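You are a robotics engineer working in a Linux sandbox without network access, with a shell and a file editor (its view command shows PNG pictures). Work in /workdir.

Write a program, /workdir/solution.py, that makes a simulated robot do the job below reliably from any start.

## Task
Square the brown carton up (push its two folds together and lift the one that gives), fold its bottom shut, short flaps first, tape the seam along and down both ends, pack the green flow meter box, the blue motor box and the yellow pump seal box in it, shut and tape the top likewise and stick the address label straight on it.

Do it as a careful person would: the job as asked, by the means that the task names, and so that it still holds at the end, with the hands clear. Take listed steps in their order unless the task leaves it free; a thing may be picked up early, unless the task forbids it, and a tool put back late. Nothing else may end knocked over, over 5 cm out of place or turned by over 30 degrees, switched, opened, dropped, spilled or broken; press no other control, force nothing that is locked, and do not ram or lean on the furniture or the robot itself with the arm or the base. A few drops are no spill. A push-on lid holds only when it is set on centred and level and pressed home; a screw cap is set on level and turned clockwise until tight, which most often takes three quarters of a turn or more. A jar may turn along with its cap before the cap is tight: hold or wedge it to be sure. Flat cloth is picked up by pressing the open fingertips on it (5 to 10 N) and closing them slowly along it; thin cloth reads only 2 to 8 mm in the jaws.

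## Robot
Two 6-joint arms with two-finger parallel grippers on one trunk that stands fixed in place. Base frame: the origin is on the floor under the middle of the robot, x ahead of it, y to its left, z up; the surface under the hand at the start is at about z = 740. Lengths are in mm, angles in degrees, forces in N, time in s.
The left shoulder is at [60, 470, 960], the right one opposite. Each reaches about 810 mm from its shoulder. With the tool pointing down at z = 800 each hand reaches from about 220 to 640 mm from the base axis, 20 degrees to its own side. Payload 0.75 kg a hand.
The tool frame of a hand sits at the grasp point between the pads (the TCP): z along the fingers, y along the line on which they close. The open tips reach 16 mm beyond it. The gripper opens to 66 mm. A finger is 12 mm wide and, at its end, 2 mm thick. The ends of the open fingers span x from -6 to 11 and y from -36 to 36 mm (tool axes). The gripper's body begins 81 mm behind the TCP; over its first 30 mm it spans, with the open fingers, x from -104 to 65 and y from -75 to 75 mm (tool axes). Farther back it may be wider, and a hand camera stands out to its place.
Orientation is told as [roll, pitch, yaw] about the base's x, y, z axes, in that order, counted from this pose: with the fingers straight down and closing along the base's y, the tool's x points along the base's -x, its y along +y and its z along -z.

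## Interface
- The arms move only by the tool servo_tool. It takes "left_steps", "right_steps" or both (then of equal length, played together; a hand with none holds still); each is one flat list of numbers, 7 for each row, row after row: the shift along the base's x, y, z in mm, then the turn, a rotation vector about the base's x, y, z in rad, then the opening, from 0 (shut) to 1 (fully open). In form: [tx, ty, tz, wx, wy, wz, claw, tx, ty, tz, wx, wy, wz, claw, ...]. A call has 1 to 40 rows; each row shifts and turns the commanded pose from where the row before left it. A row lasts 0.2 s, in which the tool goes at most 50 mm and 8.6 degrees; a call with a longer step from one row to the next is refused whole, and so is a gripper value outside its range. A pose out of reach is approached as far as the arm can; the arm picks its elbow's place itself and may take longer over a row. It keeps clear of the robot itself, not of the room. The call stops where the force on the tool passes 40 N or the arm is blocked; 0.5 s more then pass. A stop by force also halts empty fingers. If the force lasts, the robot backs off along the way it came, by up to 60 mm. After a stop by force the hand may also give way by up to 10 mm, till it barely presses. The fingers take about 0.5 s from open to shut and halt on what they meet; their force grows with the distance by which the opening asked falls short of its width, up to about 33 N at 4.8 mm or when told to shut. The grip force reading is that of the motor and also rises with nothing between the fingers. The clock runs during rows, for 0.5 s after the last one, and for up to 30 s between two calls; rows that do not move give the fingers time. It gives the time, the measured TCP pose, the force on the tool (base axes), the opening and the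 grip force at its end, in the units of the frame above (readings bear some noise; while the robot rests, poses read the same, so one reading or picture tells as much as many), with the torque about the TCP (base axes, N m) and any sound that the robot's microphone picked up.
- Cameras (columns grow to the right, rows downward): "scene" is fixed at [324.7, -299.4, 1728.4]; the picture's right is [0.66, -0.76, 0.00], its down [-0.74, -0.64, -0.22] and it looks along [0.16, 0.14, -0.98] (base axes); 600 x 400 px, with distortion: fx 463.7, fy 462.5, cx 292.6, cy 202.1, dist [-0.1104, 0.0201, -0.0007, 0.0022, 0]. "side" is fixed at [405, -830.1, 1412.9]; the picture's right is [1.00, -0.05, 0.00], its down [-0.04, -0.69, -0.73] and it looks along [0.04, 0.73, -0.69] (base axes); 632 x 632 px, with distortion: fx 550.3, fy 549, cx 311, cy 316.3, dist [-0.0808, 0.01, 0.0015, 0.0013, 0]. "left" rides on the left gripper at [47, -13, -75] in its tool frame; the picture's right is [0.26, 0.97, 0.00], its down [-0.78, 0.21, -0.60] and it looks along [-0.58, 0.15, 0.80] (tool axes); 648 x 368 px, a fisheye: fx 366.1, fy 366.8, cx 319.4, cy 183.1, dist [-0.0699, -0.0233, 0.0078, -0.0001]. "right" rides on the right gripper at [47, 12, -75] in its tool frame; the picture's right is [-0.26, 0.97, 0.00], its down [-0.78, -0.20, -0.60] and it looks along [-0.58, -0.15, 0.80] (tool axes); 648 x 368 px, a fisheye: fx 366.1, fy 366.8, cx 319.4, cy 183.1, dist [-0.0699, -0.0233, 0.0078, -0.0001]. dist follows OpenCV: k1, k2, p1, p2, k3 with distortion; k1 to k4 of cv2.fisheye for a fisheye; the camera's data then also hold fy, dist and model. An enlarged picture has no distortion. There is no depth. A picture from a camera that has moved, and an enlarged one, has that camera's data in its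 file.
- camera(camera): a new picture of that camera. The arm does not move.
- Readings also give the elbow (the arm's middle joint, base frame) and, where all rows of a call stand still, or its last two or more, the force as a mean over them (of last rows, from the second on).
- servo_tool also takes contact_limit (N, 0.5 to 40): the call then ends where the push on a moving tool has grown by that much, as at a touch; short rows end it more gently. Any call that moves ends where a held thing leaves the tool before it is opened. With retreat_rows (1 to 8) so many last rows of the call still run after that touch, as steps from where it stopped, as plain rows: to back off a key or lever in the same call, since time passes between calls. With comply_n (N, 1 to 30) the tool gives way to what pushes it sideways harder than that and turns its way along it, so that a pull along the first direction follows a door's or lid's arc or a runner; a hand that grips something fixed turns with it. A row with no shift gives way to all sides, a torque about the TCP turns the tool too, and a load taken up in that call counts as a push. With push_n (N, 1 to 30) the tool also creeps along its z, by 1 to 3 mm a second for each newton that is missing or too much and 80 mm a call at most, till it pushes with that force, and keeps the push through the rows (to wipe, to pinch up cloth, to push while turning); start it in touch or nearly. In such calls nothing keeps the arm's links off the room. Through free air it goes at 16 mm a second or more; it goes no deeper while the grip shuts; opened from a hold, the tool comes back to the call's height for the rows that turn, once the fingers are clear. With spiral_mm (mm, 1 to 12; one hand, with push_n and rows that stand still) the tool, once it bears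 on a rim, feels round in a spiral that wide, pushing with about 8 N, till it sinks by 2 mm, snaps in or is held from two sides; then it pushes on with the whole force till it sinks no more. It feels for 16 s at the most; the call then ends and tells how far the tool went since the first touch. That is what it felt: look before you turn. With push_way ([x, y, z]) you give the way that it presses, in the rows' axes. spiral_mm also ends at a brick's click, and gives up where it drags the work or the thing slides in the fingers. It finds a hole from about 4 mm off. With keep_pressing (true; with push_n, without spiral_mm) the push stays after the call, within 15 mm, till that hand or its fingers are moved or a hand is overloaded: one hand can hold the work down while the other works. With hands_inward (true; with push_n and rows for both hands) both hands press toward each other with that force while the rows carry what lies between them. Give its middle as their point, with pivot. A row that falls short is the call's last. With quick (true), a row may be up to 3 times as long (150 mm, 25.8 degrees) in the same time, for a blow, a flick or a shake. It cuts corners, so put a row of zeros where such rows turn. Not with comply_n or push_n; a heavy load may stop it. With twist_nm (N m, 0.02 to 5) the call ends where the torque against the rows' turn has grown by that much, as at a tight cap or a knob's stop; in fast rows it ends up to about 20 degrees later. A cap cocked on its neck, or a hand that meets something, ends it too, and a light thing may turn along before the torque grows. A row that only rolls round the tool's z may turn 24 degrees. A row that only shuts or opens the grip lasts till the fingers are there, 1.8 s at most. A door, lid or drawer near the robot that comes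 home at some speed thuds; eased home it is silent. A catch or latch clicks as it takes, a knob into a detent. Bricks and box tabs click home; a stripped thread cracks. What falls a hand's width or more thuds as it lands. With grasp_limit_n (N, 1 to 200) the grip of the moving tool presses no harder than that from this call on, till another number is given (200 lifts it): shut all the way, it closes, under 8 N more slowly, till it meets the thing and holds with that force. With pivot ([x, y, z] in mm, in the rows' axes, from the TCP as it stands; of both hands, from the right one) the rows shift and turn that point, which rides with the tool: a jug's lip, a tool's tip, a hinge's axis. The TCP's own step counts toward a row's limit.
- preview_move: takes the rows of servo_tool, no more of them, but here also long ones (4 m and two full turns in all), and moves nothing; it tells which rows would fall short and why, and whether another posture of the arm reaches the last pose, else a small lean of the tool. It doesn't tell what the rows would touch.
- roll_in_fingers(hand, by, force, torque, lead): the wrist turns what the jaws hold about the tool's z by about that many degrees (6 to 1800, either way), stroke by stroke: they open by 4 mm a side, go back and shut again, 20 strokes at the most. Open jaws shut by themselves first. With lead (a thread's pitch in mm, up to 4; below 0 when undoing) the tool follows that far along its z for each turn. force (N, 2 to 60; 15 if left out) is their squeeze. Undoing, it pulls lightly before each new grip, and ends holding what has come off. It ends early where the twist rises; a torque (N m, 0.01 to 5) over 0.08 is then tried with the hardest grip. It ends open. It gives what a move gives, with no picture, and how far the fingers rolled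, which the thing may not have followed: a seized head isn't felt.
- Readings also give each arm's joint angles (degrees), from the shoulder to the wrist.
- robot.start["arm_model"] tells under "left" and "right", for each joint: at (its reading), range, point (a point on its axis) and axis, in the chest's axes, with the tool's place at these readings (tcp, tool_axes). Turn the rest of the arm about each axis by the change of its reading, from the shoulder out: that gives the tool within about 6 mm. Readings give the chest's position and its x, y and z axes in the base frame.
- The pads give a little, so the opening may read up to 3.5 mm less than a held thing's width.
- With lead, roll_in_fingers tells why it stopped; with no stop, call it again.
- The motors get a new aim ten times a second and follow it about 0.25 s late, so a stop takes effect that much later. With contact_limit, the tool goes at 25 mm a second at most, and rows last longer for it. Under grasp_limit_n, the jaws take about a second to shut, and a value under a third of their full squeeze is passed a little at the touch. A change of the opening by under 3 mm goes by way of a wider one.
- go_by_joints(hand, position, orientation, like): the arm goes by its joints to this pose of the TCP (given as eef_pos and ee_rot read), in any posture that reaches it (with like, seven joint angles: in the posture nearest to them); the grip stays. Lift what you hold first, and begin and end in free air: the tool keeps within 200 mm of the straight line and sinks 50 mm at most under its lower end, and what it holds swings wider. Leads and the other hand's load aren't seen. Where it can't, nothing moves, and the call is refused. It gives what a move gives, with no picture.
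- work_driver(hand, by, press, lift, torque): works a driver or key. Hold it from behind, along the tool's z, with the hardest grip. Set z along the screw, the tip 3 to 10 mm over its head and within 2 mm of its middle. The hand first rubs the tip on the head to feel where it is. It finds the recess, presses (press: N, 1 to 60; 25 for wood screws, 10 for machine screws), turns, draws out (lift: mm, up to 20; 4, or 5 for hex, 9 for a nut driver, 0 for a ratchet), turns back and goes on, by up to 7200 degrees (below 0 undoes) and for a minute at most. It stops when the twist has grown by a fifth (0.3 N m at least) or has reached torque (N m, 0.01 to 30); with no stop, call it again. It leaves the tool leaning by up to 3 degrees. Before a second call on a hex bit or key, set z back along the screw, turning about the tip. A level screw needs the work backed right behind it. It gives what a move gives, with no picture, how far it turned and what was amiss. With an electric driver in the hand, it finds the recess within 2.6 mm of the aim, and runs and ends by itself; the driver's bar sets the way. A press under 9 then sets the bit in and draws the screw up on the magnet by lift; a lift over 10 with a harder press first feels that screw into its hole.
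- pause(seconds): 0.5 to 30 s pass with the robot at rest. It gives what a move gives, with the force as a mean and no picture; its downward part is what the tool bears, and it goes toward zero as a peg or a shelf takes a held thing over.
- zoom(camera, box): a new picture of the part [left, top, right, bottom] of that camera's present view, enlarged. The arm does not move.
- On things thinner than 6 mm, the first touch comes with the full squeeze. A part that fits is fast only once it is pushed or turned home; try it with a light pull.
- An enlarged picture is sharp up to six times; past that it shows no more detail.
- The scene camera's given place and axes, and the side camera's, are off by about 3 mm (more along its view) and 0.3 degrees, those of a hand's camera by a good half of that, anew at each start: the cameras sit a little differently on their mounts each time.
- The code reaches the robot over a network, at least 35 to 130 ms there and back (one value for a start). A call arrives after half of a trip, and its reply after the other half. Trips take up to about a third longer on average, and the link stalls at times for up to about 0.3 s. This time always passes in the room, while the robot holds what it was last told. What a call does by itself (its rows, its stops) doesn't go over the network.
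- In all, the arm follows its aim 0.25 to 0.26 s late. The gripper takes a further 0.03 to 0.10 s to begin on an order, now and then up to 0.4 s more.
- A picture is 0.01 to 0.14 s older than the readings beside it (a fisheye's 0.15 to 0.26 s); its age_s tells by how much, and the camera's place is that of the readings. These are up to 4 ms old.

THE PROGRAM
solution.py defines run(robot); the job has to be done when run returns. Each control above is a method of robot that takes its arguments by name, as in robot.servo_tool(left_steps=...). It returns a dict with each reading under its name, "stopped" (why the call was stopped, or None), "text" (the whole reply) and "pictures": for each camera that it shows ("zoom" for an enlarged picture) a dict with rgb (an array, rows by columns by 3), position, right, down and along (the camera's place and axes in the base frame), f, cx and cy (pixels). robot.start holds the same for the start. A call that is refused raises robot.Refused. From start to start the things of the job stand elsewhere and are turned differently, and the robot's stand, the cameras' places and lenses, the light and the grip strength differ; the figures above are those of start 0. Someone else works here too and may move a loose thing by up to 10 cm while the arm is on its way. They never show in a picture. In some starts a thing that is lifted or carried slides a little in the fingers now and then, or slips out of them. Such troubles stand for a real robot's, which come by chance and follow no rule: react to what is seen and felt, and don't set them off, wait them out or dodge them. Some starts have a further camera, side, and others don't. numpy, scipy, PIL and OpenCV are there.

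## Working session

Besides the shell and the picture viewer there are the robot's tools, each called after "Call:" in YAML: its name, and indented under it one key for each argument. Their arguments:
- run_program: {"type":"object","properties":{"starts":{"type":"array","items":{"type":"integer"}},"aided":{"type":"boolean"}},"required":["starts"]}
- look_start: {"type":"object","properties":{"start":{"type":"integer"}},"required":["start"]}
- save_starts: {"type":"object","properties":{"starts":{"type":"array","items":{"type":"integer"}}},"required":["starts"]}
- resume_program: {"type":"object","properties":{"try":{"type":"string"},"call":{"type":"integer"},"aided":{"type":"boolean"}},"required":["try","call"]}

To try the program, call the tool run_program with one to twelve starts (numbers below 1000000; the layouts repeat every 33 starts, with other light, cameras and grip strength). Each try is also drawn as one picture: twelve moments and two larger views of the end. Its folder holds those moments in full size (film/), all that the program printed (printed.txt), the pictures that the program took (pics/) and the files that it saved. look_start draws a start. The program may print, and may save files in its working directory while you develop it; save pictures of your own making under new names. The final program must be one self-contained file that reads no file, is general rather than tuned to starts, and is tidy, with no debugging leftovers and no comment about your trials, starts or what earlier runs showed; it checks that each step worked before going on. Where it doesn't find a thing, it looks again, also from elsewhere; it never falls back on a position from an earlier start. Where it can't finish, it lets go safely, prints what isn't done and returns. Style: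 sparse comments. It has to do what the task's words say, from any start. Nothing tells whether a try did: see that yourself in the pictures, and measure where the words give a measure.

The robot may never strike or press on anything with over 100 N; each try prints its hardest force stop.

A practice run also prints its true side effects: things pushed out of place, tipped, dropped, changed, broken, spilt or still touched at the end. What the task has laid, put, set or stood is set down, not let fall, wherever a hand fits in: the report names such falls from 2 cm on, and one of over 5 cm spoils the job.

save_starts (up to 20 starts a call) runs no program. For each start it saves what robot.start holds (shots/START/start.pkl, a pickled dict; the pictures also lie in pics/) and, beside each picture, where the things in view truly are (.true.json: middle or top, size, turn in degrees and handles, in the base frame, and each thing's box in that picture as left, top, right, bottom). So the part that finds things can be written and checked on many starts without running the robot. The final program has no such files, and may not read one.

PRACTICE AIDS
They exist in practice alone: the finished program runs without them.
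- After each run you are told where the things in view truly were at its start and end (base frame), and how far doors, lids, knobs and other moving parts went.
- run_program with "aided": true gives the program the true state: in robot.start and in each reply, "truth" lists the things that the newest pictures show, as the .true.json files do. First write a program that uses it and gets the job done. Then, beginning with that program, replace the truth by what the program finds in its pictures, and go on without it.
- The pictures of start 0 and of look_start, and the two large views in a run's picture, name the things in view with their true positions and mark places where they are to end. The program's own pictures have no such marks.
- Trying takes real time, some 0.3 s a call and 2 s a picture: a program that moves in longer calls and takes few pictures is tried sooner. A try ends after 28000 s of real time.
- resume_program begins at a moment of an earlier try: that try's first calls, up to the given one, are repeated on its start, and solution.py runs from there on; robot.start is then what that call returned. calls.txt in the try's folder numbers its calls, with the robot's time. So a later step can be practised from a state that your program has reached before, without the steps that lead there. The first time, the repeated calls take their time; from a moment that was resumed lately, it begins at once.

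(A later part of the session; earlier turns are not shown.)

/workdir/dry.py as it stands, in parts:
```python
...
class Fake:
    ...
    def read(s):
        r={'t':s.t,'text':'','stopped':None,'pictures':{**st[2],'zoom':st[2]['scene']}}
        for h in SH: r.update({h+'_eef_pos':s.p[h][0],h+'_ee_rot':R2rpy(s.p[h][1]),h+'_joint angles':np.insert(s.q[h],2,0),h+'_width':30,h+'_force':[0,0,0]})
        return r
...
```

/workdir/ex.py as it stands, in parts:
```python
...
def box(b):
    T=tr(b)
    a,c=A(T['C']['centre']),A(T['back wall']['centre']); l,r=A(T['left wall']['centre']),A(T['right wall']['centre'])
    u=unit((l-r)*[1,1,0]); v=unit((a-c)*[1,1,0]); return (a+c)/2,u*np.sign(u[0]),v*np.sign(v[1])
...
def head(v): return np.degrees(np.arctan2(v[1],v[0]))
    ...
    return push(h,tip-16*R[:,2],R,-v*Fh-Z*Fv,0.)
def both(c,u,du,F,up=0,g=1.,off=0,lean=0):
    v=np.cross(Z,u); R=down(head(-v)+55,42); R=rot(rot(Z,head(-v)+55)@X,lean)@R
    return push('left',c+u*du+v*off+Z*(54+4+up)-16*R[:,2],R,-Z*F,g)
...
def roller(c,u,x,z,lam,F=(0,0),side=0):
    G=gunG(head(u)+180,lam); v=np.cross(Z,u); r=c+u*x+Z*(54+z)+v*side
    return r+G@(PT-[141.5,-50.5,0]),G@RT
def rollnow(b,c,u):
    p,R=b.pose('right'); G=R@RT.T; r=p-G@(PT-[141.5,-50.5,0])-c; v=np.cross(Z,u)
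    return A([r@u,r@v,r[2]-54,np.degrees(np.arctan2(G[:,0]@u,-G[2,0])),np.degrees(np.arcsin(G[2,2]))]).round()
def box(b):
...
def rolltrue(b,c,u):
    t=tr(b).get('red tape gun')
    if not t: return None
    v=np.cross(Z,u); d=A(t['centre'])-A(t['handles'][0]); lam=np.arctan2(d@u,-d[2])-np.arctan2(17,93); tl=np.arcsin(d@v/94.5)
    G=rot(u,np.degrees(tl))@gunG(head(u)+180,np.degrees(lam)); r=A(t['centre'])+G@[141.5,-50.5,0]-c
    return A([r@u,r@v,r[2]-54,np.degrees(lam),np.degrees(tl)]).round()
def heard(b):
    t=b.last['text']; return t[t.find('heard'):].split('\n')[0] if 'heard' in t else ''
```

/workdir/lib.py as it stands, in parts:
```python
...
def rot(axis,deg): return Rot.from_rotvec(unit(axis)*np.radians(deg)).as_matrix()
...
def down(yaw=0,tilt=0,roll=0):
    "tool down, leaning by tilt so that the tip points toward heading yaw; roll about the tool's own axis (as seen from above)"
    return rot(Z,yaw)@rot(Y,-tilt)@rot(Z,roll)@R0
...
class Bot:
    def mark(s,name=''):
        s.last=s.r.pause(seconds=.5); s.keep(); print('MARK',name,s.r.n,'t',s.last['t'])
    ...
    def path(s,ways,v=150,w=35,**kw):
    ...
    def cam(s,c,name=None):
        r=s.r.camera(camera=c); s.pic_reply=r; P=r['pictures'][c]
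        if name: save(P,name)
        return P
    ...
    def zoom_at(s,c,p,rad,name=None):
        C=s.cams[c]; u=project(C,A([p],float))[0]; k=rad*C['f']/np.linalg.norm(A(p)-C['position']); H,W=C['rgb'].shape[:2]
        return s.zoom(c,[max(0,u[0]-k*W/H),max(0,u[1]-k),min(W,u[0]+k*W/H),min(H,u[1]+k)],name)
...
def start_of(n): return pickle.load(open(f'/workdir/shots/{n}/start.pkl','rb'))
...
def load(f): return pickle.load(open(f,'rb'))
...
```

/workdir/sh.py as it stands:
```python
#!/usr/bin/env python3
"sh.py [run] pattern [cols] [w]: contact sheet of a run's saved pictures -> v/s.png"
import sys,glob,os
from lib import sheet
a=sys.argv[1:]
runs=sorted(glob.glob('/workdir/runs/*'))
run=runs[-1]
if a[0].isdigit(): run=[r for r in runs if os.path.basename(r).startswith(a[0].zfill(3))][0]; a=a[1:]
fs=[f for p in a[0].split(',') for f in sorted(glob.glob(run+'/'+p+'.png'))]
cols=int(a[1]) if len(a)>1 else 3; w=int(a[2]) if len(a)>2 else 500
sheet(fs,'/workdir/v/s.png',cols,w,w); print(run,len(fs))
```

Call:
resume_program:
  try: "046_start5"
  call: 149
  aided: true

```text
start 5: the program ran to its end; ended at 306 s after 26 calls; force stops 0; side effects: pk carton front bottom is still touched; pk gun is still touched; picture: runs/048_start5/film.png
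truly, at the start (base frame, mm): brown carton middle [380.0, -180.0, 742.0], turned -90.0 degrees; green flow meter box middle [337.0, 102.0, 759.0], turned -162.0 degrees; brown carton inside top [335.0, -180.0, 823.0], turned -90.0 degrees; blue motor box middle [365.0, 189.0, 760.0], turned -115.0 degrees; yellow pump seal box middle [535.0, -29.0, 754.0], turned -147.0 degrees; address label middle [468.0, 110.0, 815.0], turned -90.0 degrees; brown carton back wall middle [380.0, -340.0, 751.0], turned to 178.0 degrees (shut 90.0, open 0.0); brown carton back top flap middle [471.0, -340.0, 751.0], turned to 0.0 degrees (shut 90.0, open 0.0); brown carton back bottom flap middle [289.0, -340.0, 751.0], turned to 0.0 degrees (shut 90.0, open 0.0); label feeder middle [501.0, 110.0, 777.0], turned -90.0 degrees; brown carton left wall middle [380.0, -155.0, 748.0], turned to 2.0 degrees (shut 90.0, open 0.0); brown carton front top flap middle [471.0, -180.0, 742.0], turned to 0.0 degrees (shut 90.0, open 0.0); brown carton left top flap middle [467.0, -155.0, 748.0], turned to 0.0 degrees (shut 90.0, open 0.0); brown carton front bottom flap middle [289.0, -180.0, 742.0], turned to 0.0 degrees (shut 90.0, open 0.0); brown carton left bottom flap middle [293.0, -155.0, 748.0], turned to 0.0 degrees (shut 90.0, open 0.0); red tape gun middle [399.0, -616.0, 769.0], turned 10.0 degrees
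truly, at the end (base frame, mm): brown carton middle [432.0, -61.0, 871.0], turned 151.0 degrees; green flow meter box middle [337.0, 102.0, 759.0], turned -162.0 degrees; brown carton inside top [392.0, -132.0, 916.0], turned 151.0 degrees; blue motor box middle [365.0, 189.0, 760.0], turned -115.0 degrees; yellow pump seal box middle [573.0, 4.0, 754.0], turned -154.0 degrees; address label middle [468.0, 110.0, 815.0], turned -90.0 degrees; brown carton front bottom flap middle [412.0, -97.0, 922.0], turned to 90.3 degrees (shut 90.0, open 0.0); brown carton left bottom flap middle [449.0, -163.0, 918.0], turned to 90.0 degrees (shut 90.0, open 0.0); red tape gun middle [216.0, -33.0, 1046.0], turned -44.0 degrees; brown carton back bottom flap middle [369.0, -167.0, 922.0], turned to 90.1 degrees (shut 90.0, open 0.0); brown carton left wall middle [484.0, -183.0, 871.0], turned to 88.7 degrees (shut 90.0, open 0.0); brown carton right bottom flap middle [332.0, -100.0, 918.0], turned to 90.0 degrees (shut 90.0, open 0.0); brown carton back wall middle [350.0, -203.0, 871.0], turned to 91.3 degrees (shut 90.0, open 0.0); brown carton right wall middle [297.0, -80.0, 871.0], turned to 88.7 degrees (shut 90.0, open 0.0); brown carton front top flap middle [432.0, -61.0, 780.0], turned to -0.5 degrees (shut 90.0, open 0.0); brown carton left top flap middle [483.0, -183.0, 784.0], turned to 1.0 degrees (shut 90.0, open 0.0)
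truly, parts that move: brown carton back wall turns from 90 (shut) to 0 (open) degrees: 178 at the start, 91.3 to 178 on the way, 91.3 at the end; brown carton back top flap turns from 90 (shut) to 0 (open) degrees: 0 at the start, 0 to 2.5 on the way, 2.5 at the end; brown carton back bottom flap turns from 90 (shut) to 0 (open) degrees: 0 at the start, 0 to 90.3 on the way, 90.1 at the end; brown carton left wall turns from 90 (shut) to 0 (open) degrees: 2 at the start, 2 to 88.7 on the way, 88.7 at the end; brown carton front top flap turns from 90 (shut) to 0 (open) degrees: 0 at the start, -0.5 to 1.8 on the way, -0.5 at the end; brown carton left top flap turns from 90 (shut) to 0 (open) degrees: 0 at the start, 0 to 1 on the way, 1 at the end; brown carton front bottom flap turns from 90 (shut) to 0 (open) degrees: 0 at the start, 0 to 90.3 on the way, 90.3 at the end; brown carton left bottom flap turns from 90 (shut) to 0 (open) degrees: 0 at the start, 0 to 90 on the way, 90 at the end
state mismatch 0.9999999999998437
(-95, 0, 38) read [-89.  -7.  -5.  39.   1.] true [-52.   1.  10.  48.   0.] w24 [ 1. -0.  0.] heard: rip
(-120, 0, 42) read [-113.   -6.   -6.   43.    1.] true [-77. -10.  11.  53.  -5.] w24 [-1. -2.  0.] heard: rip
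(-135, 0, 42) read [-128.   -6.   -6.   43.    1.] true [-92.  -8.  11.  53.  -4.] w24 [-1. -2.  0.] heard: rip
(-145, 0, 42) read [-138.   -6.   -6.   43.    1.] true [-102.   -8.   11.   53.   -4.] w24 [-1. -2.  0.] 
(-155, 0, 42) read [-152.  -11.  -16.   42.    2.] true [-142.  -10.  -20.   41.   -4.] w22 [-1. -2.  0.] 
(-150, -12, 48) read [-150.   -7.  -24.   47.    2.] true [-138.   -8.  -28.   46.   -4.] w22 [-1. -2.  0.] 
(-138, -25, 48) read [-141.   -7.  -36.   48.    2.] true [-128.   -8.  -39.   47.   -4.] w22 [-1. -2.  0.] 
(-130, -40, 48) read [-133.   -7.  -50.   48.    2.] true [-120.   -7.  -53.   47.   -4.] w22 [-1. -2.  0.] 
(-130, -55, 48) read [-134.   -7.  -64.   47.    2.] true [-122.   -9.  -67.   47.   -4.] w22 [-1. -2.  0.] 
MARK down 164 t 294.8
(-130, -55, 38) read [-141.   -7.  -71.   38.    2.] true [-127.   -8.  -72.   38.   -4.] w22 [-1. -2.  0.] 
(-130, -55, 28) read [-151.   -5.  -66.   28.    2.] true [-139.   -4.  -68.   28.   -3.] w22 [-1. -2.  0.] 
(-135, -55, 15) read [-163.   -3.  -58.   14.    0.] true [-152.   -0.  -58.   14.   -1.] w22 [-1. -2.  0.] 
(-170, -55, 15) read [-174.  -11.  -66.   15.    2.] true [-164.  -10.  -67.   14.   -4.] w22 [-1. -3.  0.] 
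(-200, 0, 25) read [-198.  -12.  -26.   25.    4.] true [-190.  -13.  -29.   24.   -6.] w22 [-1. -3.  0.] 
MARK cut 175 t 306.3
```

```bash
cd /workdir && python3 sh.py 48 '[a-g]' 4 400
```

```text
/workdir/runs/048_start5 7
```

View /workdir/v/s.png

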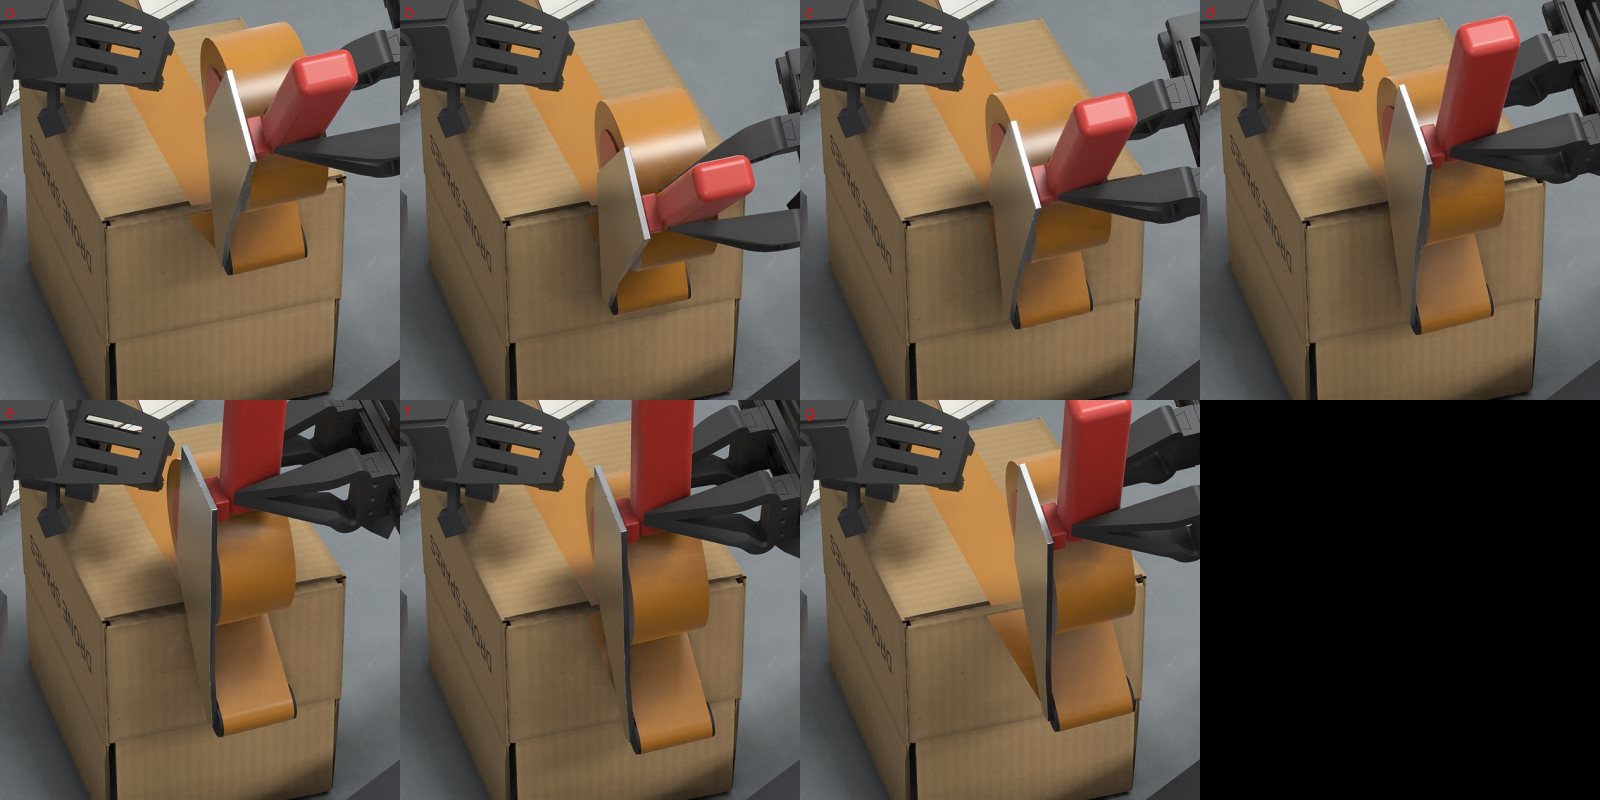

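```bash
cd /workdir
sed -n '150,162p' runs/048_start5/calls.txt | cut -c1-110
cat > solution.py <<'E'
import sys; sys.path.insert(0,'/workdir')
from ex import *
def run(robot):
    b=Bot(robot); b.cam('scene'); b.last=b.r.pause(seconds=.5); h='right'
    def pic(n): b.zoom_at('side',[310,-80,910],130,n)
    c,u,v=box(b)
    def go(x,z,l,**k):
        b.go(h,*roller(c,u,x,z,l,side=6),**k); c1,u1,_=box(b)
        print((x,z,l),'read',rollnow(b,c,u),'true',rolltrue(b,c1,u1),'w%.0f'%b.last['right_width'],(c1-c).round(),heard(b))
    for x,z in ((-135,0),(-112,-2),(-108,-20),(-108,-40)): go(x,z,52,v=30)
    pic('a')
    b.mark('down')
    go(-108,-38,40,v=30); go(-108,-36,30,v=30); pic('b'); go(-112,-36,18,v=30); pic('c')
    go(-170,-36,18,v=30); pic('d'); go(-200,0,25,v=50); pic('e')
    b.mark('cut')
E
```

```text
150 275.5 s camera
151 276.6 s pause
152 278.7 s servo_tool
153 282.9 s servo_tool
154 284.9 s servo_tool
155 286.1 s servo_tool
156 287.1 s servo_tool
157 288.2 s servo_tool
158 288.3 s zoom
159 289.9 s servo_tool
160 291.1 s servo_tool
161 292.4 s servo_tool
162 293.6 s servo_tool
```

Call:
resume_program:
  try: "048_start5"
  call: 157
  aided: true

```text
start 5: the program ran to its end; ended at 309 s after 18 calls; force stops 0; side effects: pk carton front bottom is still touched; pk gun is still touched; picture: runs/049_start5/film.png
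truly, at the start (base frame, mm): brown carton middle [380.0, -180.0, 742.0], turned -90.0 degrees; green flow meter box middle [337.0, 102.0, 759.0], turned -162.0 degrees; brown carton inside top [335.0, -180.0, 823.0], turned -90.0 degrees; blue motor box middle [365.0, 189.0, 760.0], turned -115.0 degrees; yellow pump seal box middle [535.0, -29.0, 754.0], turned -147.0 degrees; address label middle [468.0, 110.0, 815.0], turned -90.0 degrees; brown carton back wall middle [380.0, -340.0, 751.0], turned to 178.0 degrees (shut 90.0, open 0.0); brown carton back top flap middle [471.0, -340.0, 751.0], turned to 0.0 degrees (shut 90.0, open 0.0); brown carton back bottom flap middle [289.0, -340.0, 751.0], turned to 0.0 degrees (shut 90.0, open 0.0); label feeder middle [501.0, 110.0, 777.0], turned -90.0 degrees; brown carton left wall middle [380.0, -155.0, 748.0], turned to 2.0 degrees (shut 90.0, open 0.0); brown carton front top flap middle [471.0, -180.0, 742.0], turned to 0.0 degrees (shut 90.0, open 0.0); brown carton left top flap middle [467.0, -155.0, 748.0], turned to 0.0 degrees (shut 90.0, open 0.0); brown carton front bottom flap middle [289.0, -180.0, 742.0], turned to 0.0 degrees (shut 90.0, open 0.0); brown carton left bottom flap middle [293.0, -155.0, 748.0], turned to 0.0 degrees (shut 90.0, open 0.0); red tape gun middle [399.0, -616.0, 769.0], turned 10.0 degrees
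truly, at the end (base frame, mm): brown carton middle [432.0, -60.0, 871.0], turned 151.0 degrees; green flow meter box middle [337.0, 102.0, 759.0], turned -162.0 degrees; brown carton inside top [393.0, -132.0, 916.0], turned 151.0 degrees; blue motor box middle [365.0, 189.0, 760.0], turned -115.0 degrees; yellow pump seal box middle [573.0, 4.0, 754.0], turned -154.0 degrees; address label middle [468.0, 110.0, 815.0], turned -90.0 degrees; brown carton front bottom flap middle [413.0, -96.0, 922.0], turned to 90.3 degrees (shut 90.0, open 0.0); brown carton left bottom flap middle [450.0, -162.0, 918.0], turned to 90.0 degrees (shut 90.0, open 0.0); red tape gun middle [215.0, -31.0, 1046.0], turned -45.0 degrees; brown carton back bottom flap middle [370.0, -166.0, 922.0], turned to 90.1 degrees (shut 90.0, open 0.0); brown carton right bottom flap middle [333.0, -100.0, 918.0], turned to 90.0 degrees (shut 90.0, open 0.0); brown carton back wall middle [351.0, -202.0, 871.0], turned to 91.3 degrees (shut 90.0, open 0.0); brown carton right wall middle [298.0, -80.0, 871.0], turned to 88.7 degrees (shut 90.0, open 0.0); brown carton front top flap middle [432.0, -60.0, 780.0], turned to 0.4 degrees (shut 90.0, open 0.0); brown carton left top flap middle [484.0, -182.0, 784.0], turned to 1.0 degrees (shut 90.0, open 0.0); brown carton back top flap middle [351.0, -201.0, 780.0], turned to 1.7 degrees (shut 90.0, open 0.0)
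truly, parts that move: brown carton back wall turns from 90 (shut) to 0 (open) degrees: 178 at the start, 91.3 to 178 on the way, 91.3 at the end; brown carton back top flap turns from 90 (shut) to 0 (open) degrees: 0 at the start, 0 to 2.5 on the way, 1.7 at the end; brown carton back bottom flap turns from 90 (shut) to 0 (open) degrees: 0 at the start, 0 to 90.3 on the way, 90.1 at the end; brown carton left wall turns from 90 (shut) to 0 (open) degrees: 2 at the start, 2 to 88.7 on the way, 88.7 at the end; brown carton front top flap turns from 90 (shut) to 0 (open) degrees: 0 at the start, -0.4 to 1.8 on the way, 0.4 at the end; brown carton left top flap turns from 90 (shut) to 0 (open) degrees: 0 at the start, 0 to 1 on the way, 1 at the end; brown carton front bottom flap turns from 90 (shut) to 0 (open) degrees: 0 at the start, 0 to 90.3 on the way, 90.3 at the end; brown carton left bottom flap turns from 90 (shut) to 0 (open) degrees: 0 at the start, 0 to 90 on the way, 90 at the end
state mismatch 1.1999999999999247
(-135, 0, 52) read [-134.   -2.  -15.   51.    2.] true [-122.   -6.  -18.   51.   -5.] w22 [0. 0. 0.] 
(-112, -2, 52) read [-130.    1.  -22.   51.    3.] true [-121.   -1.  -28.   49.   -3.] w22 [0. 0. 0.] heard: rip
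(-108, -20, 52) read [-126.    1.  -31.   51.    2.] true [-122.   -2.  -40.   47.   -3.] w22 [0. 0. 0.] 
(-108, -40, 52) read [-125.    1.  -50.   51.    2.] true [-120.   -3.  -60.   47.   -3.] w22 [0. 0. 0.] heard: rip
MARK down 165 t 296.4
(-108, -38, 40) read [-126.    1.  -52.   40.    2.] true [-124.   -1.  -60.   35.   -3.] w22 [0. 0. 0.] 
(-108, -36, 30) read [-130.    2.  -47.   30.    2.] true [-131.    3.  -54.   25.   -2.] w22 [0. 0. 0.] 
(-112, -36, 18) read [-142.    1.  -47.   18.    2.] true [-144.   -6.  -49.   13.   -4.] w22 [1. 0. 0.] 
(-170, -36, 18) read [-169.   -8.  -53.   18.    3.] true [-170.  -14.  -57.   13.   -5.] w22 [0. 0. 0.] 
(-200, 0, 25) read [-198.   -6.  -24.   25.    3.] true [-201.  -14.  -29.   20.   -6.] w22 [0. 0. 0.] 
MARK cut 175 t 308.6
```

```bash
cd /workdir && python3 sh.py 49 '[a-e]' 3 460
```

```text
/workdir/runs/049_start5 5
```

View /workdir/v/s.png

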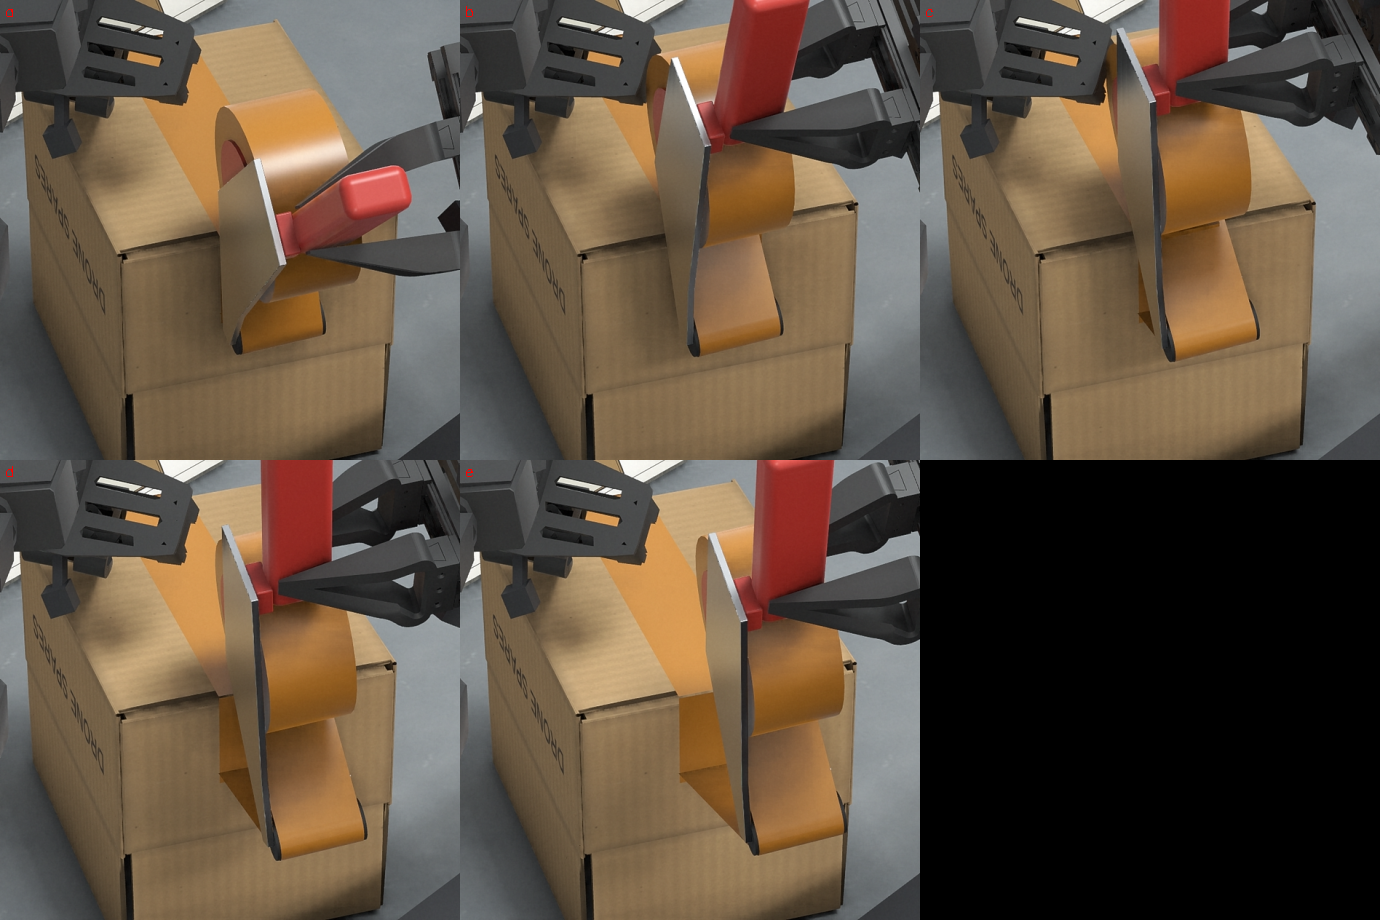

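```bash
cd /workdir
cat > solution.py <<'E'
import sys; sys.path.insert(0,'/workdir')
from ex import *
def run(robot):
    b=Bot(robot); b.cam('scene'); b.last=b.r.pause(seconds=.5); h='right'
    def pic(n): b.zoom_at('side',[310,-80,910],130,n)
    c,u,v=box(b)
    def go(x,z,l,tw=0,**k):
        p,R=roller(c,u,x,z,l,side=6); o=c+u*-120+Z*(54+z); Q=rot(Z,tw)
        b.go(h,o+Q@(p-o),Q@R,**k); c1,u1,_=box(b)
        print((x,z,l),'read',rollnow(b,c,u),'true',rolltrue(b,c1,u1),'w%.0f'%b.last['right_width'],(c1-c).round(),heard(b))
    b.path({'left':[both(c,u,40,0,25,0,40),both(c,u,88,0,25,0,52),both(c,u,88,12,0,0,52)]},v=80)
    go(-108,-32,30,v=30); go(-85,-32,30,v=30); go(-85,-42,28,v=30); pic('a'); go(-100,-32,15,v=30); go(-100,-32,2,v=30); pic('b')
    go(-120,-32,15,20,v=30); go(-120,-32,15,-20,v=30); go(-165,-32,15,v=40); pic('c')
    go(-230,-30,0,v=60); go(-290,-40,-40,v=60); pic('d'); go(-300,-50,-60,v=60); pic('e')
    b.mark('cut')
E
./py dry.py 296.4 392 -130 871 -29 | tail -2 | cut -c1-200
```

```text
Traceback (most recent call last):
  File "/workdir/dry.py", line 31, in <module>
    runpy.run_path('/workdir/solution.py')['run'](Fake()); print('dry ok')
    ~~~~~~~~~~~~~~~~~~~~~~~~~~~~~~~~~~~~~~~~~~~~~^^^^^^^^
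  File "/workdir/solution.py", line 11, in run
    b.path({'left':[both(c,u,40,0,25,0,40),both(c,u,88,0,25,0,52),both(c,u,88,12,0,0,52)]},v=80)
                                           ~~~~^^^^^^^^^^^^^^^^^^
  File "/workdir/ex.py", line 100, in both
    return push('left',c+u*du+v*off+Z*(54+4+up)-16*R[:,2],R,-Z*F,g)
  File "/workdir/lib.py", line 218, in push
    if not S: raise RuntimeError(f'unreachable {h} {p.round()}')
              ^^^^^^^^^^^^^^^^^^^^^^^^^^^^^^^^^^^^^^^^^^^^^^^^^^
RuntimeError: unreachable left [ 489. -118.  966.]
```

```bash
cd /workdir && python3 - <<'E'
s=open('ex.py').read()
s=s.replace("def both(c,u,du,F,up=0,g=1.,off=0,lean=0):\n    v=np.cross(Z,u); R=down(head(-v)+55,42)","def both(c,u,du,F,up=0,g=1.,off=0,lean=0,tilt=42):\n    v=np.cross(Z,u); R=down(head(-v)+55,tilt)")
open('ex.py','w').write(s)
s=open('solution.py').read()
s=s.replace("both(c,u,88,0,25,0,52),both(c,u,88,12,0,0,52)","both(c,u,85,0,25,0,62,0,50),both(c,u,85,9,0,0,62,0,50)")
open('solution.py','w').write(s)
E
./py dry.py 296.4 392 -130 871 -29 2>&1 | tail -2 | cut -c1-200
```

```text
mark cut t 321 [ 50.  53.  46.  17.  37. -24.] [ 60.  20. 139.  -1. -69.  60.]
dry ok
```

Call:
resume_program:
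  try: "049_start5"
  call: 165
  aided: true

```text
start 5: the program ran to its end; ended at 324 s after 20 calls; force stops 1, the hardest at 40 N; side effects: pk carton front bottom is still touched; pk gun is still touched; pk carton back bottom is still touched; picture: runs/050_start5/film.png
truly, at the start (base frame, mm): brown carton middle [380.0, -180.0, 742.0], turned -90.0 degrees; green flow meter box middle [337.0, 102.0, 759.0], turned -162.0 degrees; brown carton inside top [335.0, -180.0, 823.0], turned -90.0 degrees; blue motor box middle [365.0, 189.0, 760.0], turned -115.0 degrees; yellow pump seal box middle [535.0, -29.0, 754.0], turned -147.0 degrees; address label middle [468.0, 110.0, 815.0], turned -90.0 degrees; brown carton back wall middle [380.0, -340.0, 751.0], turned to 178.0 degrees (shut 90.0, open 0.0); brown carton back top flap middle [471.0, -340.0, 751.0], turned to 0.0 degrees (shut 90.0, open 0.0); brown carton back bottom flap middle [289.0, -340.0, 751.0], turned to 0.0 degrees (shut 90.0, open 0.0); label feeder middle [501.0, 110.0, 777.0], turned -90.0 degrees; brown carton left wall middle [380.0, -155.0, 748.0], turned to 2.0 degrees (shut 90.0, open 0.0); brown carton front top flap middle [471.0, -180.0, 742.0], turned to 0.0 degrees (shut 90.0, open 0.0); brown carton left top flap middle [467.0, -155.0, 748.0], turned to 0.0 degrees (shut 90.0, open 0.0); brown carton front bottom flap middle [289.0, -180.0, 742.0], turned to 0.0 degrees (shut 90.0, open 0.0); brown carton left bottom flap middle [293.0, -155.0, 748.0], turned to 0.0 degrees (shut 90.0, open 0.0); red tape gun middle [399.0, -616.0, 769.0], turned 10.0 degrees
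truly, at the end (base frame, mm): brown carton middle [452.0, -51.0, 870.0], turned 152.0 degrees; green flow meter box middle [337.0, 102.0, 759.0], turned -162.0 degrees; brown carton inside top [413.0, -123.0, 915.0], turned 152.0 degrees; blue motor box middle [365.0, 189.0, 760.0], turned -115.0 degrees; yellow pump seal box middle [573.0, 4.0, 754.0], turned -154.0 degrees; address label middle [468.0, 110.0, 815.0], turned -90.0 degrees; brown carton left bottom flap middle [471.0, -153.0, 917.0], turned to 90.0 degrees (shut 90.0, open 0.0); brown carton front bottom flap middle [433.0, -87.0, 920.0], turned to 90.3 degrees (shut 90.0, open 0.0); red tape gun middle [274.0, -44.0, 955.0], turned 144.0 degrees; brown carton right bottom flap middle [353.0, -92.0, 917.0], turned to 90.0 degrees (shut 90.0, open 0.0); brown carton back bottom flap middle [391.0, -158.0, 921.0], turned to 90.1 degrees (shut 90.0, open 0.0); brown carton right wall middle [317.0, -73.0, 870.0], turned to 88.7 degrees (shut 90.0, open 0.0); brown carton back wall middle [372.0, -194.0, 870.0], turned to 91.3 degrees (shut 90.0, open 0.0); brown carton left top flap middle [505.0, -173.0, 783.0], turned to 1.0 degrees (shut 90.0, open 0.0); brown carton front top flap middle [447.0, -60.0, 779.0], turned to 12.8 degrees (shut 90.0, open 0.0); brown carton right top flap middle [317.0, -73.0, 783.0], turned to -0.0 degrees (shut 90.0, open 0.0)
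truly, parts that move: brown carton back wall turns from 90 (shut) to 0 (open) degrees: 178 at the start, 91.3 to 178 on the way, 91.3 at the end; brown carton back top flap turns from 90 (shut) to 0 (open) degrees: 0 at the start, 0 to 2.5 on the way, 0.8 at the end; brown carton back bottom flap turns from 90 (shut) to 0 (open) degrees: 0 at the start, 0 to 90.2 on the way, 90.1 at the end; brown carton left wall turns from 90 (shut) to 0 (open) degrees: 2 at the start, 2 to 88.7 on the way, 88.7 at the end; brown carton front top flap turns from 90 (shut) to 0 (open) degrees: 0 at the start, -0.4 to 13.1 on the way, 12.8 at the end; brown carton left top flap turns from 90 (shut) to 0 (open) degrees: 0 at the start, 0 to 1 on the way, 1 at the end; brown carton front bottom flap turns from 90 (shut) to 0 (open) degrees: 0 at the start, 0 to 90.3 on the way, 90.3 at the end; brown carton left bottom flap turns from 90 (shut) to 0 (open) degrees: 0 at the start, 0 to 90 on the way, 90 at the end
state mismatch 0.20000000000002238
(-108, -32, 30) read [-118.   -3.  -49.   30.    3.] true [-134.   -3.  -55.   25.   -4.] w22 [12. -7.  0.] 
(-85, -32, 30) read [-113.    4.  -43.   29.    1.] true [-129.    3.  -49.   24.   -3.] w22 [12. -7.  0.] 
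(-85, -42, 28) read [-113.    5.  -43.   27.    0.] true [-130.    2.  -48.   22.   -2.] w22 [13. -6.  0.] 
(-100, -32, 15) read [-122.    0.  -41.   14.    1.] true [-139.    2.  -42.    9.   -2.] w22 [13. -7.  0.] 
(-100, -32, 2) read [-123.    2.  -34.    0.    1.] true [-141.    2.  -29.   -5.   -2.] w23 [13. -7.  0.] 
(-120, -32, 15) read [-127.   -7.  -46.   14.    2.] true [-151.   12.  -43.    8.    2.] w23 [13. -7.  0.] 
(-120, -32, 15) read [-129.   -1.  -41.   13.    2.] true [-156.  -23.  -41.    6.   -9.] w23 [13. -7.  0.] 
(-165, -32, 15) read [-167.   -3.  -50.   15.    3.] true [-188.   -3.  -52.    9.   -5.] w23 [13. -7.  0.] 
(-230, -30, 0) read [-225.   -5.  -48.    1.    3.] true [-237.    2.  -49.   -3.   -3.] w22 [13. -7.  0.] heard: snap
(-290, -40, -40) read [-291.    0.  -51.  -39.    2.] true [-291.   11.  -52.  -40.    1.] w22 [13. -7.  0.] 
STOP stopped in row 6 (right hand): the force on the tool passed its limit at 40 N (the readings are from after the stop); the commanded pose is now the measured one
(-300, -50, -60) read [-304.   15.  -18.  -52.   -6.] true [-300.   11.  -19.  -51.    7.] w22 [21.  9. -1.] 
MARK cut 185 t 324.2
```

```bash
cd /workdir && python3 sh.py 50 '[a-d]' 4 400
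```

```text
/workdir/runs/050_start5 4
```

View /workdir/v/s.png

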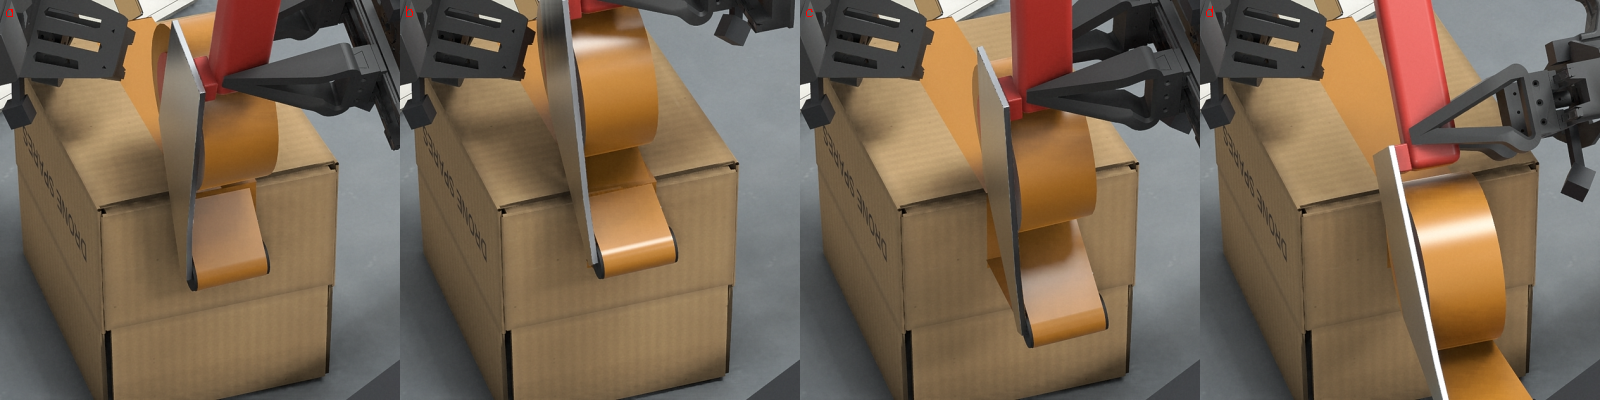

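```bash
cd /workdir
cat > solution.py <<'E'
import sys; sys.path.insert(0,'/workdir')
from ex import *
def run(robot):
    b=Bot(robot); b.cam('scene'); b.last=b.r.pause(seconds=.5); h='right'
    def pic(n): b.zoom_at('side',[290,-80,910],160,n)
    c,u,v=box(b)
    def go(x,z,l,**k):
        b.go(h,*roller(c,u,x,z,l,side=6),**k); c1,u1,_=box(b)
        print((x,z,l),'true',rolltrue(b,c1,u1),'w%.0f'%b.last['right_width'],(c1-c).round(),heard(b)); return 'snap' in heard(b)
    for x in range(-150,-290,-12):
        if go(x,-40,45,v=40): break
    pic('a')
    go(x,60,30); pic('b')
    b.mark('cut')
E
./py dry.py 296.4 392 -130 871 -29 2>&1 | tail -2 | cut -c1-200
```

```text
mark cut t 310 [ 53.  48.  48.  11.  45. -15.] [101.   0. 108.  69. -43. -92.]
dry ok
```

Call:
resume_program:
  try: "049_start5"
  call: 165
  aided: true

```text
start 5: the program ran to its end; ended at 308 s after 13 calls; force stops 0; side effects: pk carton front bottom is still touched; pk gun is still touched; picture: runs/051_start5/film.png
truly, at the start (base frame, mm): brown carton middle [380.0, -180.0, 742.0], turned -90.0 degrees; green flow meter box middle [337.0, 102.0, 759.0], turned -162.0 degrees; brown carton inside top [335.0, -180.0, 823.0], turned -90.0 degrees; blue motor box middle [365.0, 189.0, 760.0], turned -115.0 degrees; yellow pump seal box middle [535.0, -29.0, 754.0], turned -147.0 degrees; address label middle [468.0, 110.0, 815.0], turned -90.0 degrees; brown carton back wall middle [380.0, -340.0, 751.0], turned to 178.0 degrees (shut 90.0, open 0.0); brown carton back top flap middle [471.0, -340.0, 751.0], turned to 0.0 degrees (shut 90.0, open 0.0); brown carton back bottom flap middle [289.0, -340.0, 751.0], turned to 0.0 degrees (shut 90.0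, open 0.0); label feeder middle [501.0, 110.0, 777.0], turned -90.0 degrees; brown carton left wall middle [380.0, -155.0, 748.0], turned to 2.0 degrees (shut 90.0, open 0.0); brown carton front top flap middle [471.0, -180.0, 742.0], turned to 0.0 degrees (shut 90.0, open 0.0); brown carton left top flap middle [467.0, -155.0, 748.0], turned to 0.0 degrees (shut 90.0, open 0.0); brown carton front bottom flap middle [289.0, -180.0, 742.0], turned to 0.0 degrees (shut 90.0, open 0.0); brown carton left bottom flap middle [293.0, -155.0, 748.0], turned to 0.0 degrees (shut 90.0, open 0.0); red tape gun middle [399.0, -616.0, 769.0], turned 10.0 degrees
truly, at the end (base frame, mm): brown carton middle [432.0, -61.0, 871.0], turned 151.0 degrees; green flow meter box middle [337.0, 102.0, 759.0], turned -162.0 degrees; brown carton inside top [392.0, -132.0, 916.0], turned 151.0 degrees; blue motor box middle [365.0, 189.0, 760.0], turned -115.0 degrees; yellow pump seal box middle [573.0, 4.0, 754.0], turned -154.0 degrees; address label middle [468.0, 110.0, 815.0], turned -90.0 degrees; brown carton front bottom flap middle [412.0, -96.0, 922.0], turned to 90.3 degrees (shut 90.0, open 0.0); brown carton left bottom flap middle [449.0, -163.0, 918.0], turned to 90.0 degrees (shut 90.0, open 0.0); red tape gun middle [183.0, -7.0, 1099.0], turned -41.0 degrees; brown carton back bottom flap middle [369.0, -167.0, 922.0], turned to 90.1 degrees (shut 90.0, open 0.0); brown carton right bottom flap middle [332.0, -100.0, 918.0], turned to 90.0 degrees (shut 90.0, open 0.0); brown carton back wall middle [350.0, -203.0, 871.0], turned to 91.3 degrees (shut 90.0, open 0.0); brown carton right wall middle [297.0, -80.0, 871.0], turned to 88.7 degrees (shut 90.0, open 0.0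); brown carton front top flap middle [432.0, -61.0, 780.0], turned to -0.5 degrees (shut 90.0, open 0.0); brown carton left top flap middle [483.0, -183.0, 784.0], turned to 1.0 degrees (shut 90.0, open 0.0); brown carton back top flap middle [350.0, -201.0, 780.0], turned to 2.5 degrees (shut 90.0, open 0.0)
truly, parts that move: brown carton back wall turns from 90 (shut) to 0 (open) degrees: 178 at the start, 91.3 to 178 on the way, 91.3 at the end; brown carton back top flap turns from 90 (shut) to 0 (open) degrees: 0 at the start, 0 to 2.5 on the way, 2.5 at the end; brown carton back bottom flap turns from 90 (shut) to 0 (open) degrees: 0 at the start, 0 to 90.2 on the way, 90.1 at the end; brown carton left wall turns from 90 (shut) to 0 (open) degrees: 2 at the start, 2 to 2 on the way, 2 at the end; brown carton front top flap turns from 90 (shut) to 0 (open) degrees: 0 at the start, -0.5 to 0 on the way, -0.5 at the end; brown carton left top flap turns from 90 (shut) to 0 (open) degrees: 0 at the start, 0 to 1 on the way, 1 at the end; brown carton front bottom flap turns from 90 (shut) to 0 (open) degrees: 0 at the start, 0 to 90.3 on the way, 90.3 at the end; brown carton left bottom flap turns from 90 (shut) to 0 (open) degrees: 0 at the start, 0 to 90 on the way, 90 at the end
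state mismatch 0.20000000000002238
(-150, -40, 45) true [-140.  -11.  -71.   42.   -5.] w22 [0. 0. 0.] 
(-162, -40, 45) true [-155.  -10.  -66.   41.   -5.] w22 [0. 0. 0.] 
(-174, -40, 45) true [-166.   -9.  -65.   41.   -5.] w22 [0. 0. 0.] 
(-186, -40, 45) true [-180.   -7.  -67.   40.   -4.] w22 [0. 0. 0.] 
(-198, -40, 45) true [-189.   -8.  -65.   41.   -5.] w22 [0. 0. 0.] 
(-210, -40, 45) true [-203.   -9.  -67.   41.   -5.] w22 [ 0. -0.  0.] 
(-222, -40, 45) true [-214.   -8.  -65.   41.   -5.] w22 [ 0. -0.  0.] heard: snap
(-222, 60, 30) true [-226.   -6.   25.   26.   -5.] w22 [ 0. -0.  0.] 
MARK cut 178 t 308.2
```

```bash
cd /workdir && python3 sh.py 51 '[a-b]' 2 560; grep -i -n 'cut\|snap\|tear' runs/051_start5/calls.txt | head -3; ./py -c "
import cv2
from lib import *
import glob
for n in (5,12,20):
    S=start_of(n)
print(S.keys())"
```

```text
/workdir/runs/051_start5 2
dict_keys(['stopped', 'text', 't', 'left_eef_pos', 'left_ee_rot', 'left_force', 'left_ft_torque', 'left_width', 'left_finger_force', 'left_joint angles', 'left_elbow', 'right_eef_pos', 'right_ee_rot', 'right_force', 'right_ft_torque', 'right_width', 'right_finger_force', 'right_joint angles', 'right_elbow', 'chest position', 'chest axes', 'pictures', 'arm_model'])
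```

View /workdir/v/s.png

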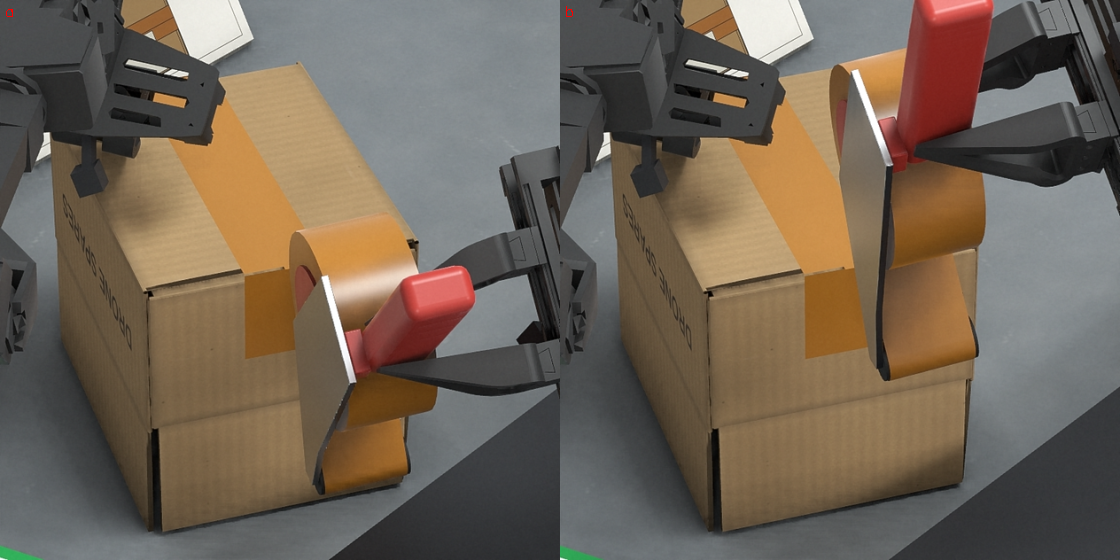

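```bash
cd /workdir
cat > t1.py <<'E'
from lib import *
import glob
for n in range(33):
    T={}
    for f in glob.glob(f'shots/{n}/pics/*.true.json'):
        for t in json.load(open(f))['things']: T[t['name']]=t
    g=lambda k:next(t for m,t in T.items() if m.startswith(k))
    P=lambda t:'%4d %4d %4d'%(t['centre'][0],t['centre'][1],t['yaw'])
    print('%2d'%n,'C',P(T['brown carton']),'|F',P(g('label f')),'|G',P(g('green')),'|B',P(g('blue')),'|Y',P(g('yellow')),'|gun',P(g('red')))
E
./py t1.py
```

```text
Traceback (most recent call last):
  File "/workdir/t1.py", line 9, in <module>
    print('%2d'%n,'C',P(T['brown carton']),'|F',P(g('label f')),'|G',P(g('green')),'|B',P(g('blue')),'|Y',P(g('yellow')),'|gun',P(g('red')))
                                                                                                                                  ~^^^^^^^
  File "/workdir/t1.py", line 7, in <lambda>
    g=lambda k:next(t for m,t in T.items() if m.startswith(k))
               ~~~~^^^^^^^^^^^^^^^^^^^^^^^^^^^^^^^^^^^^^^^^^^^
StopIteration
```

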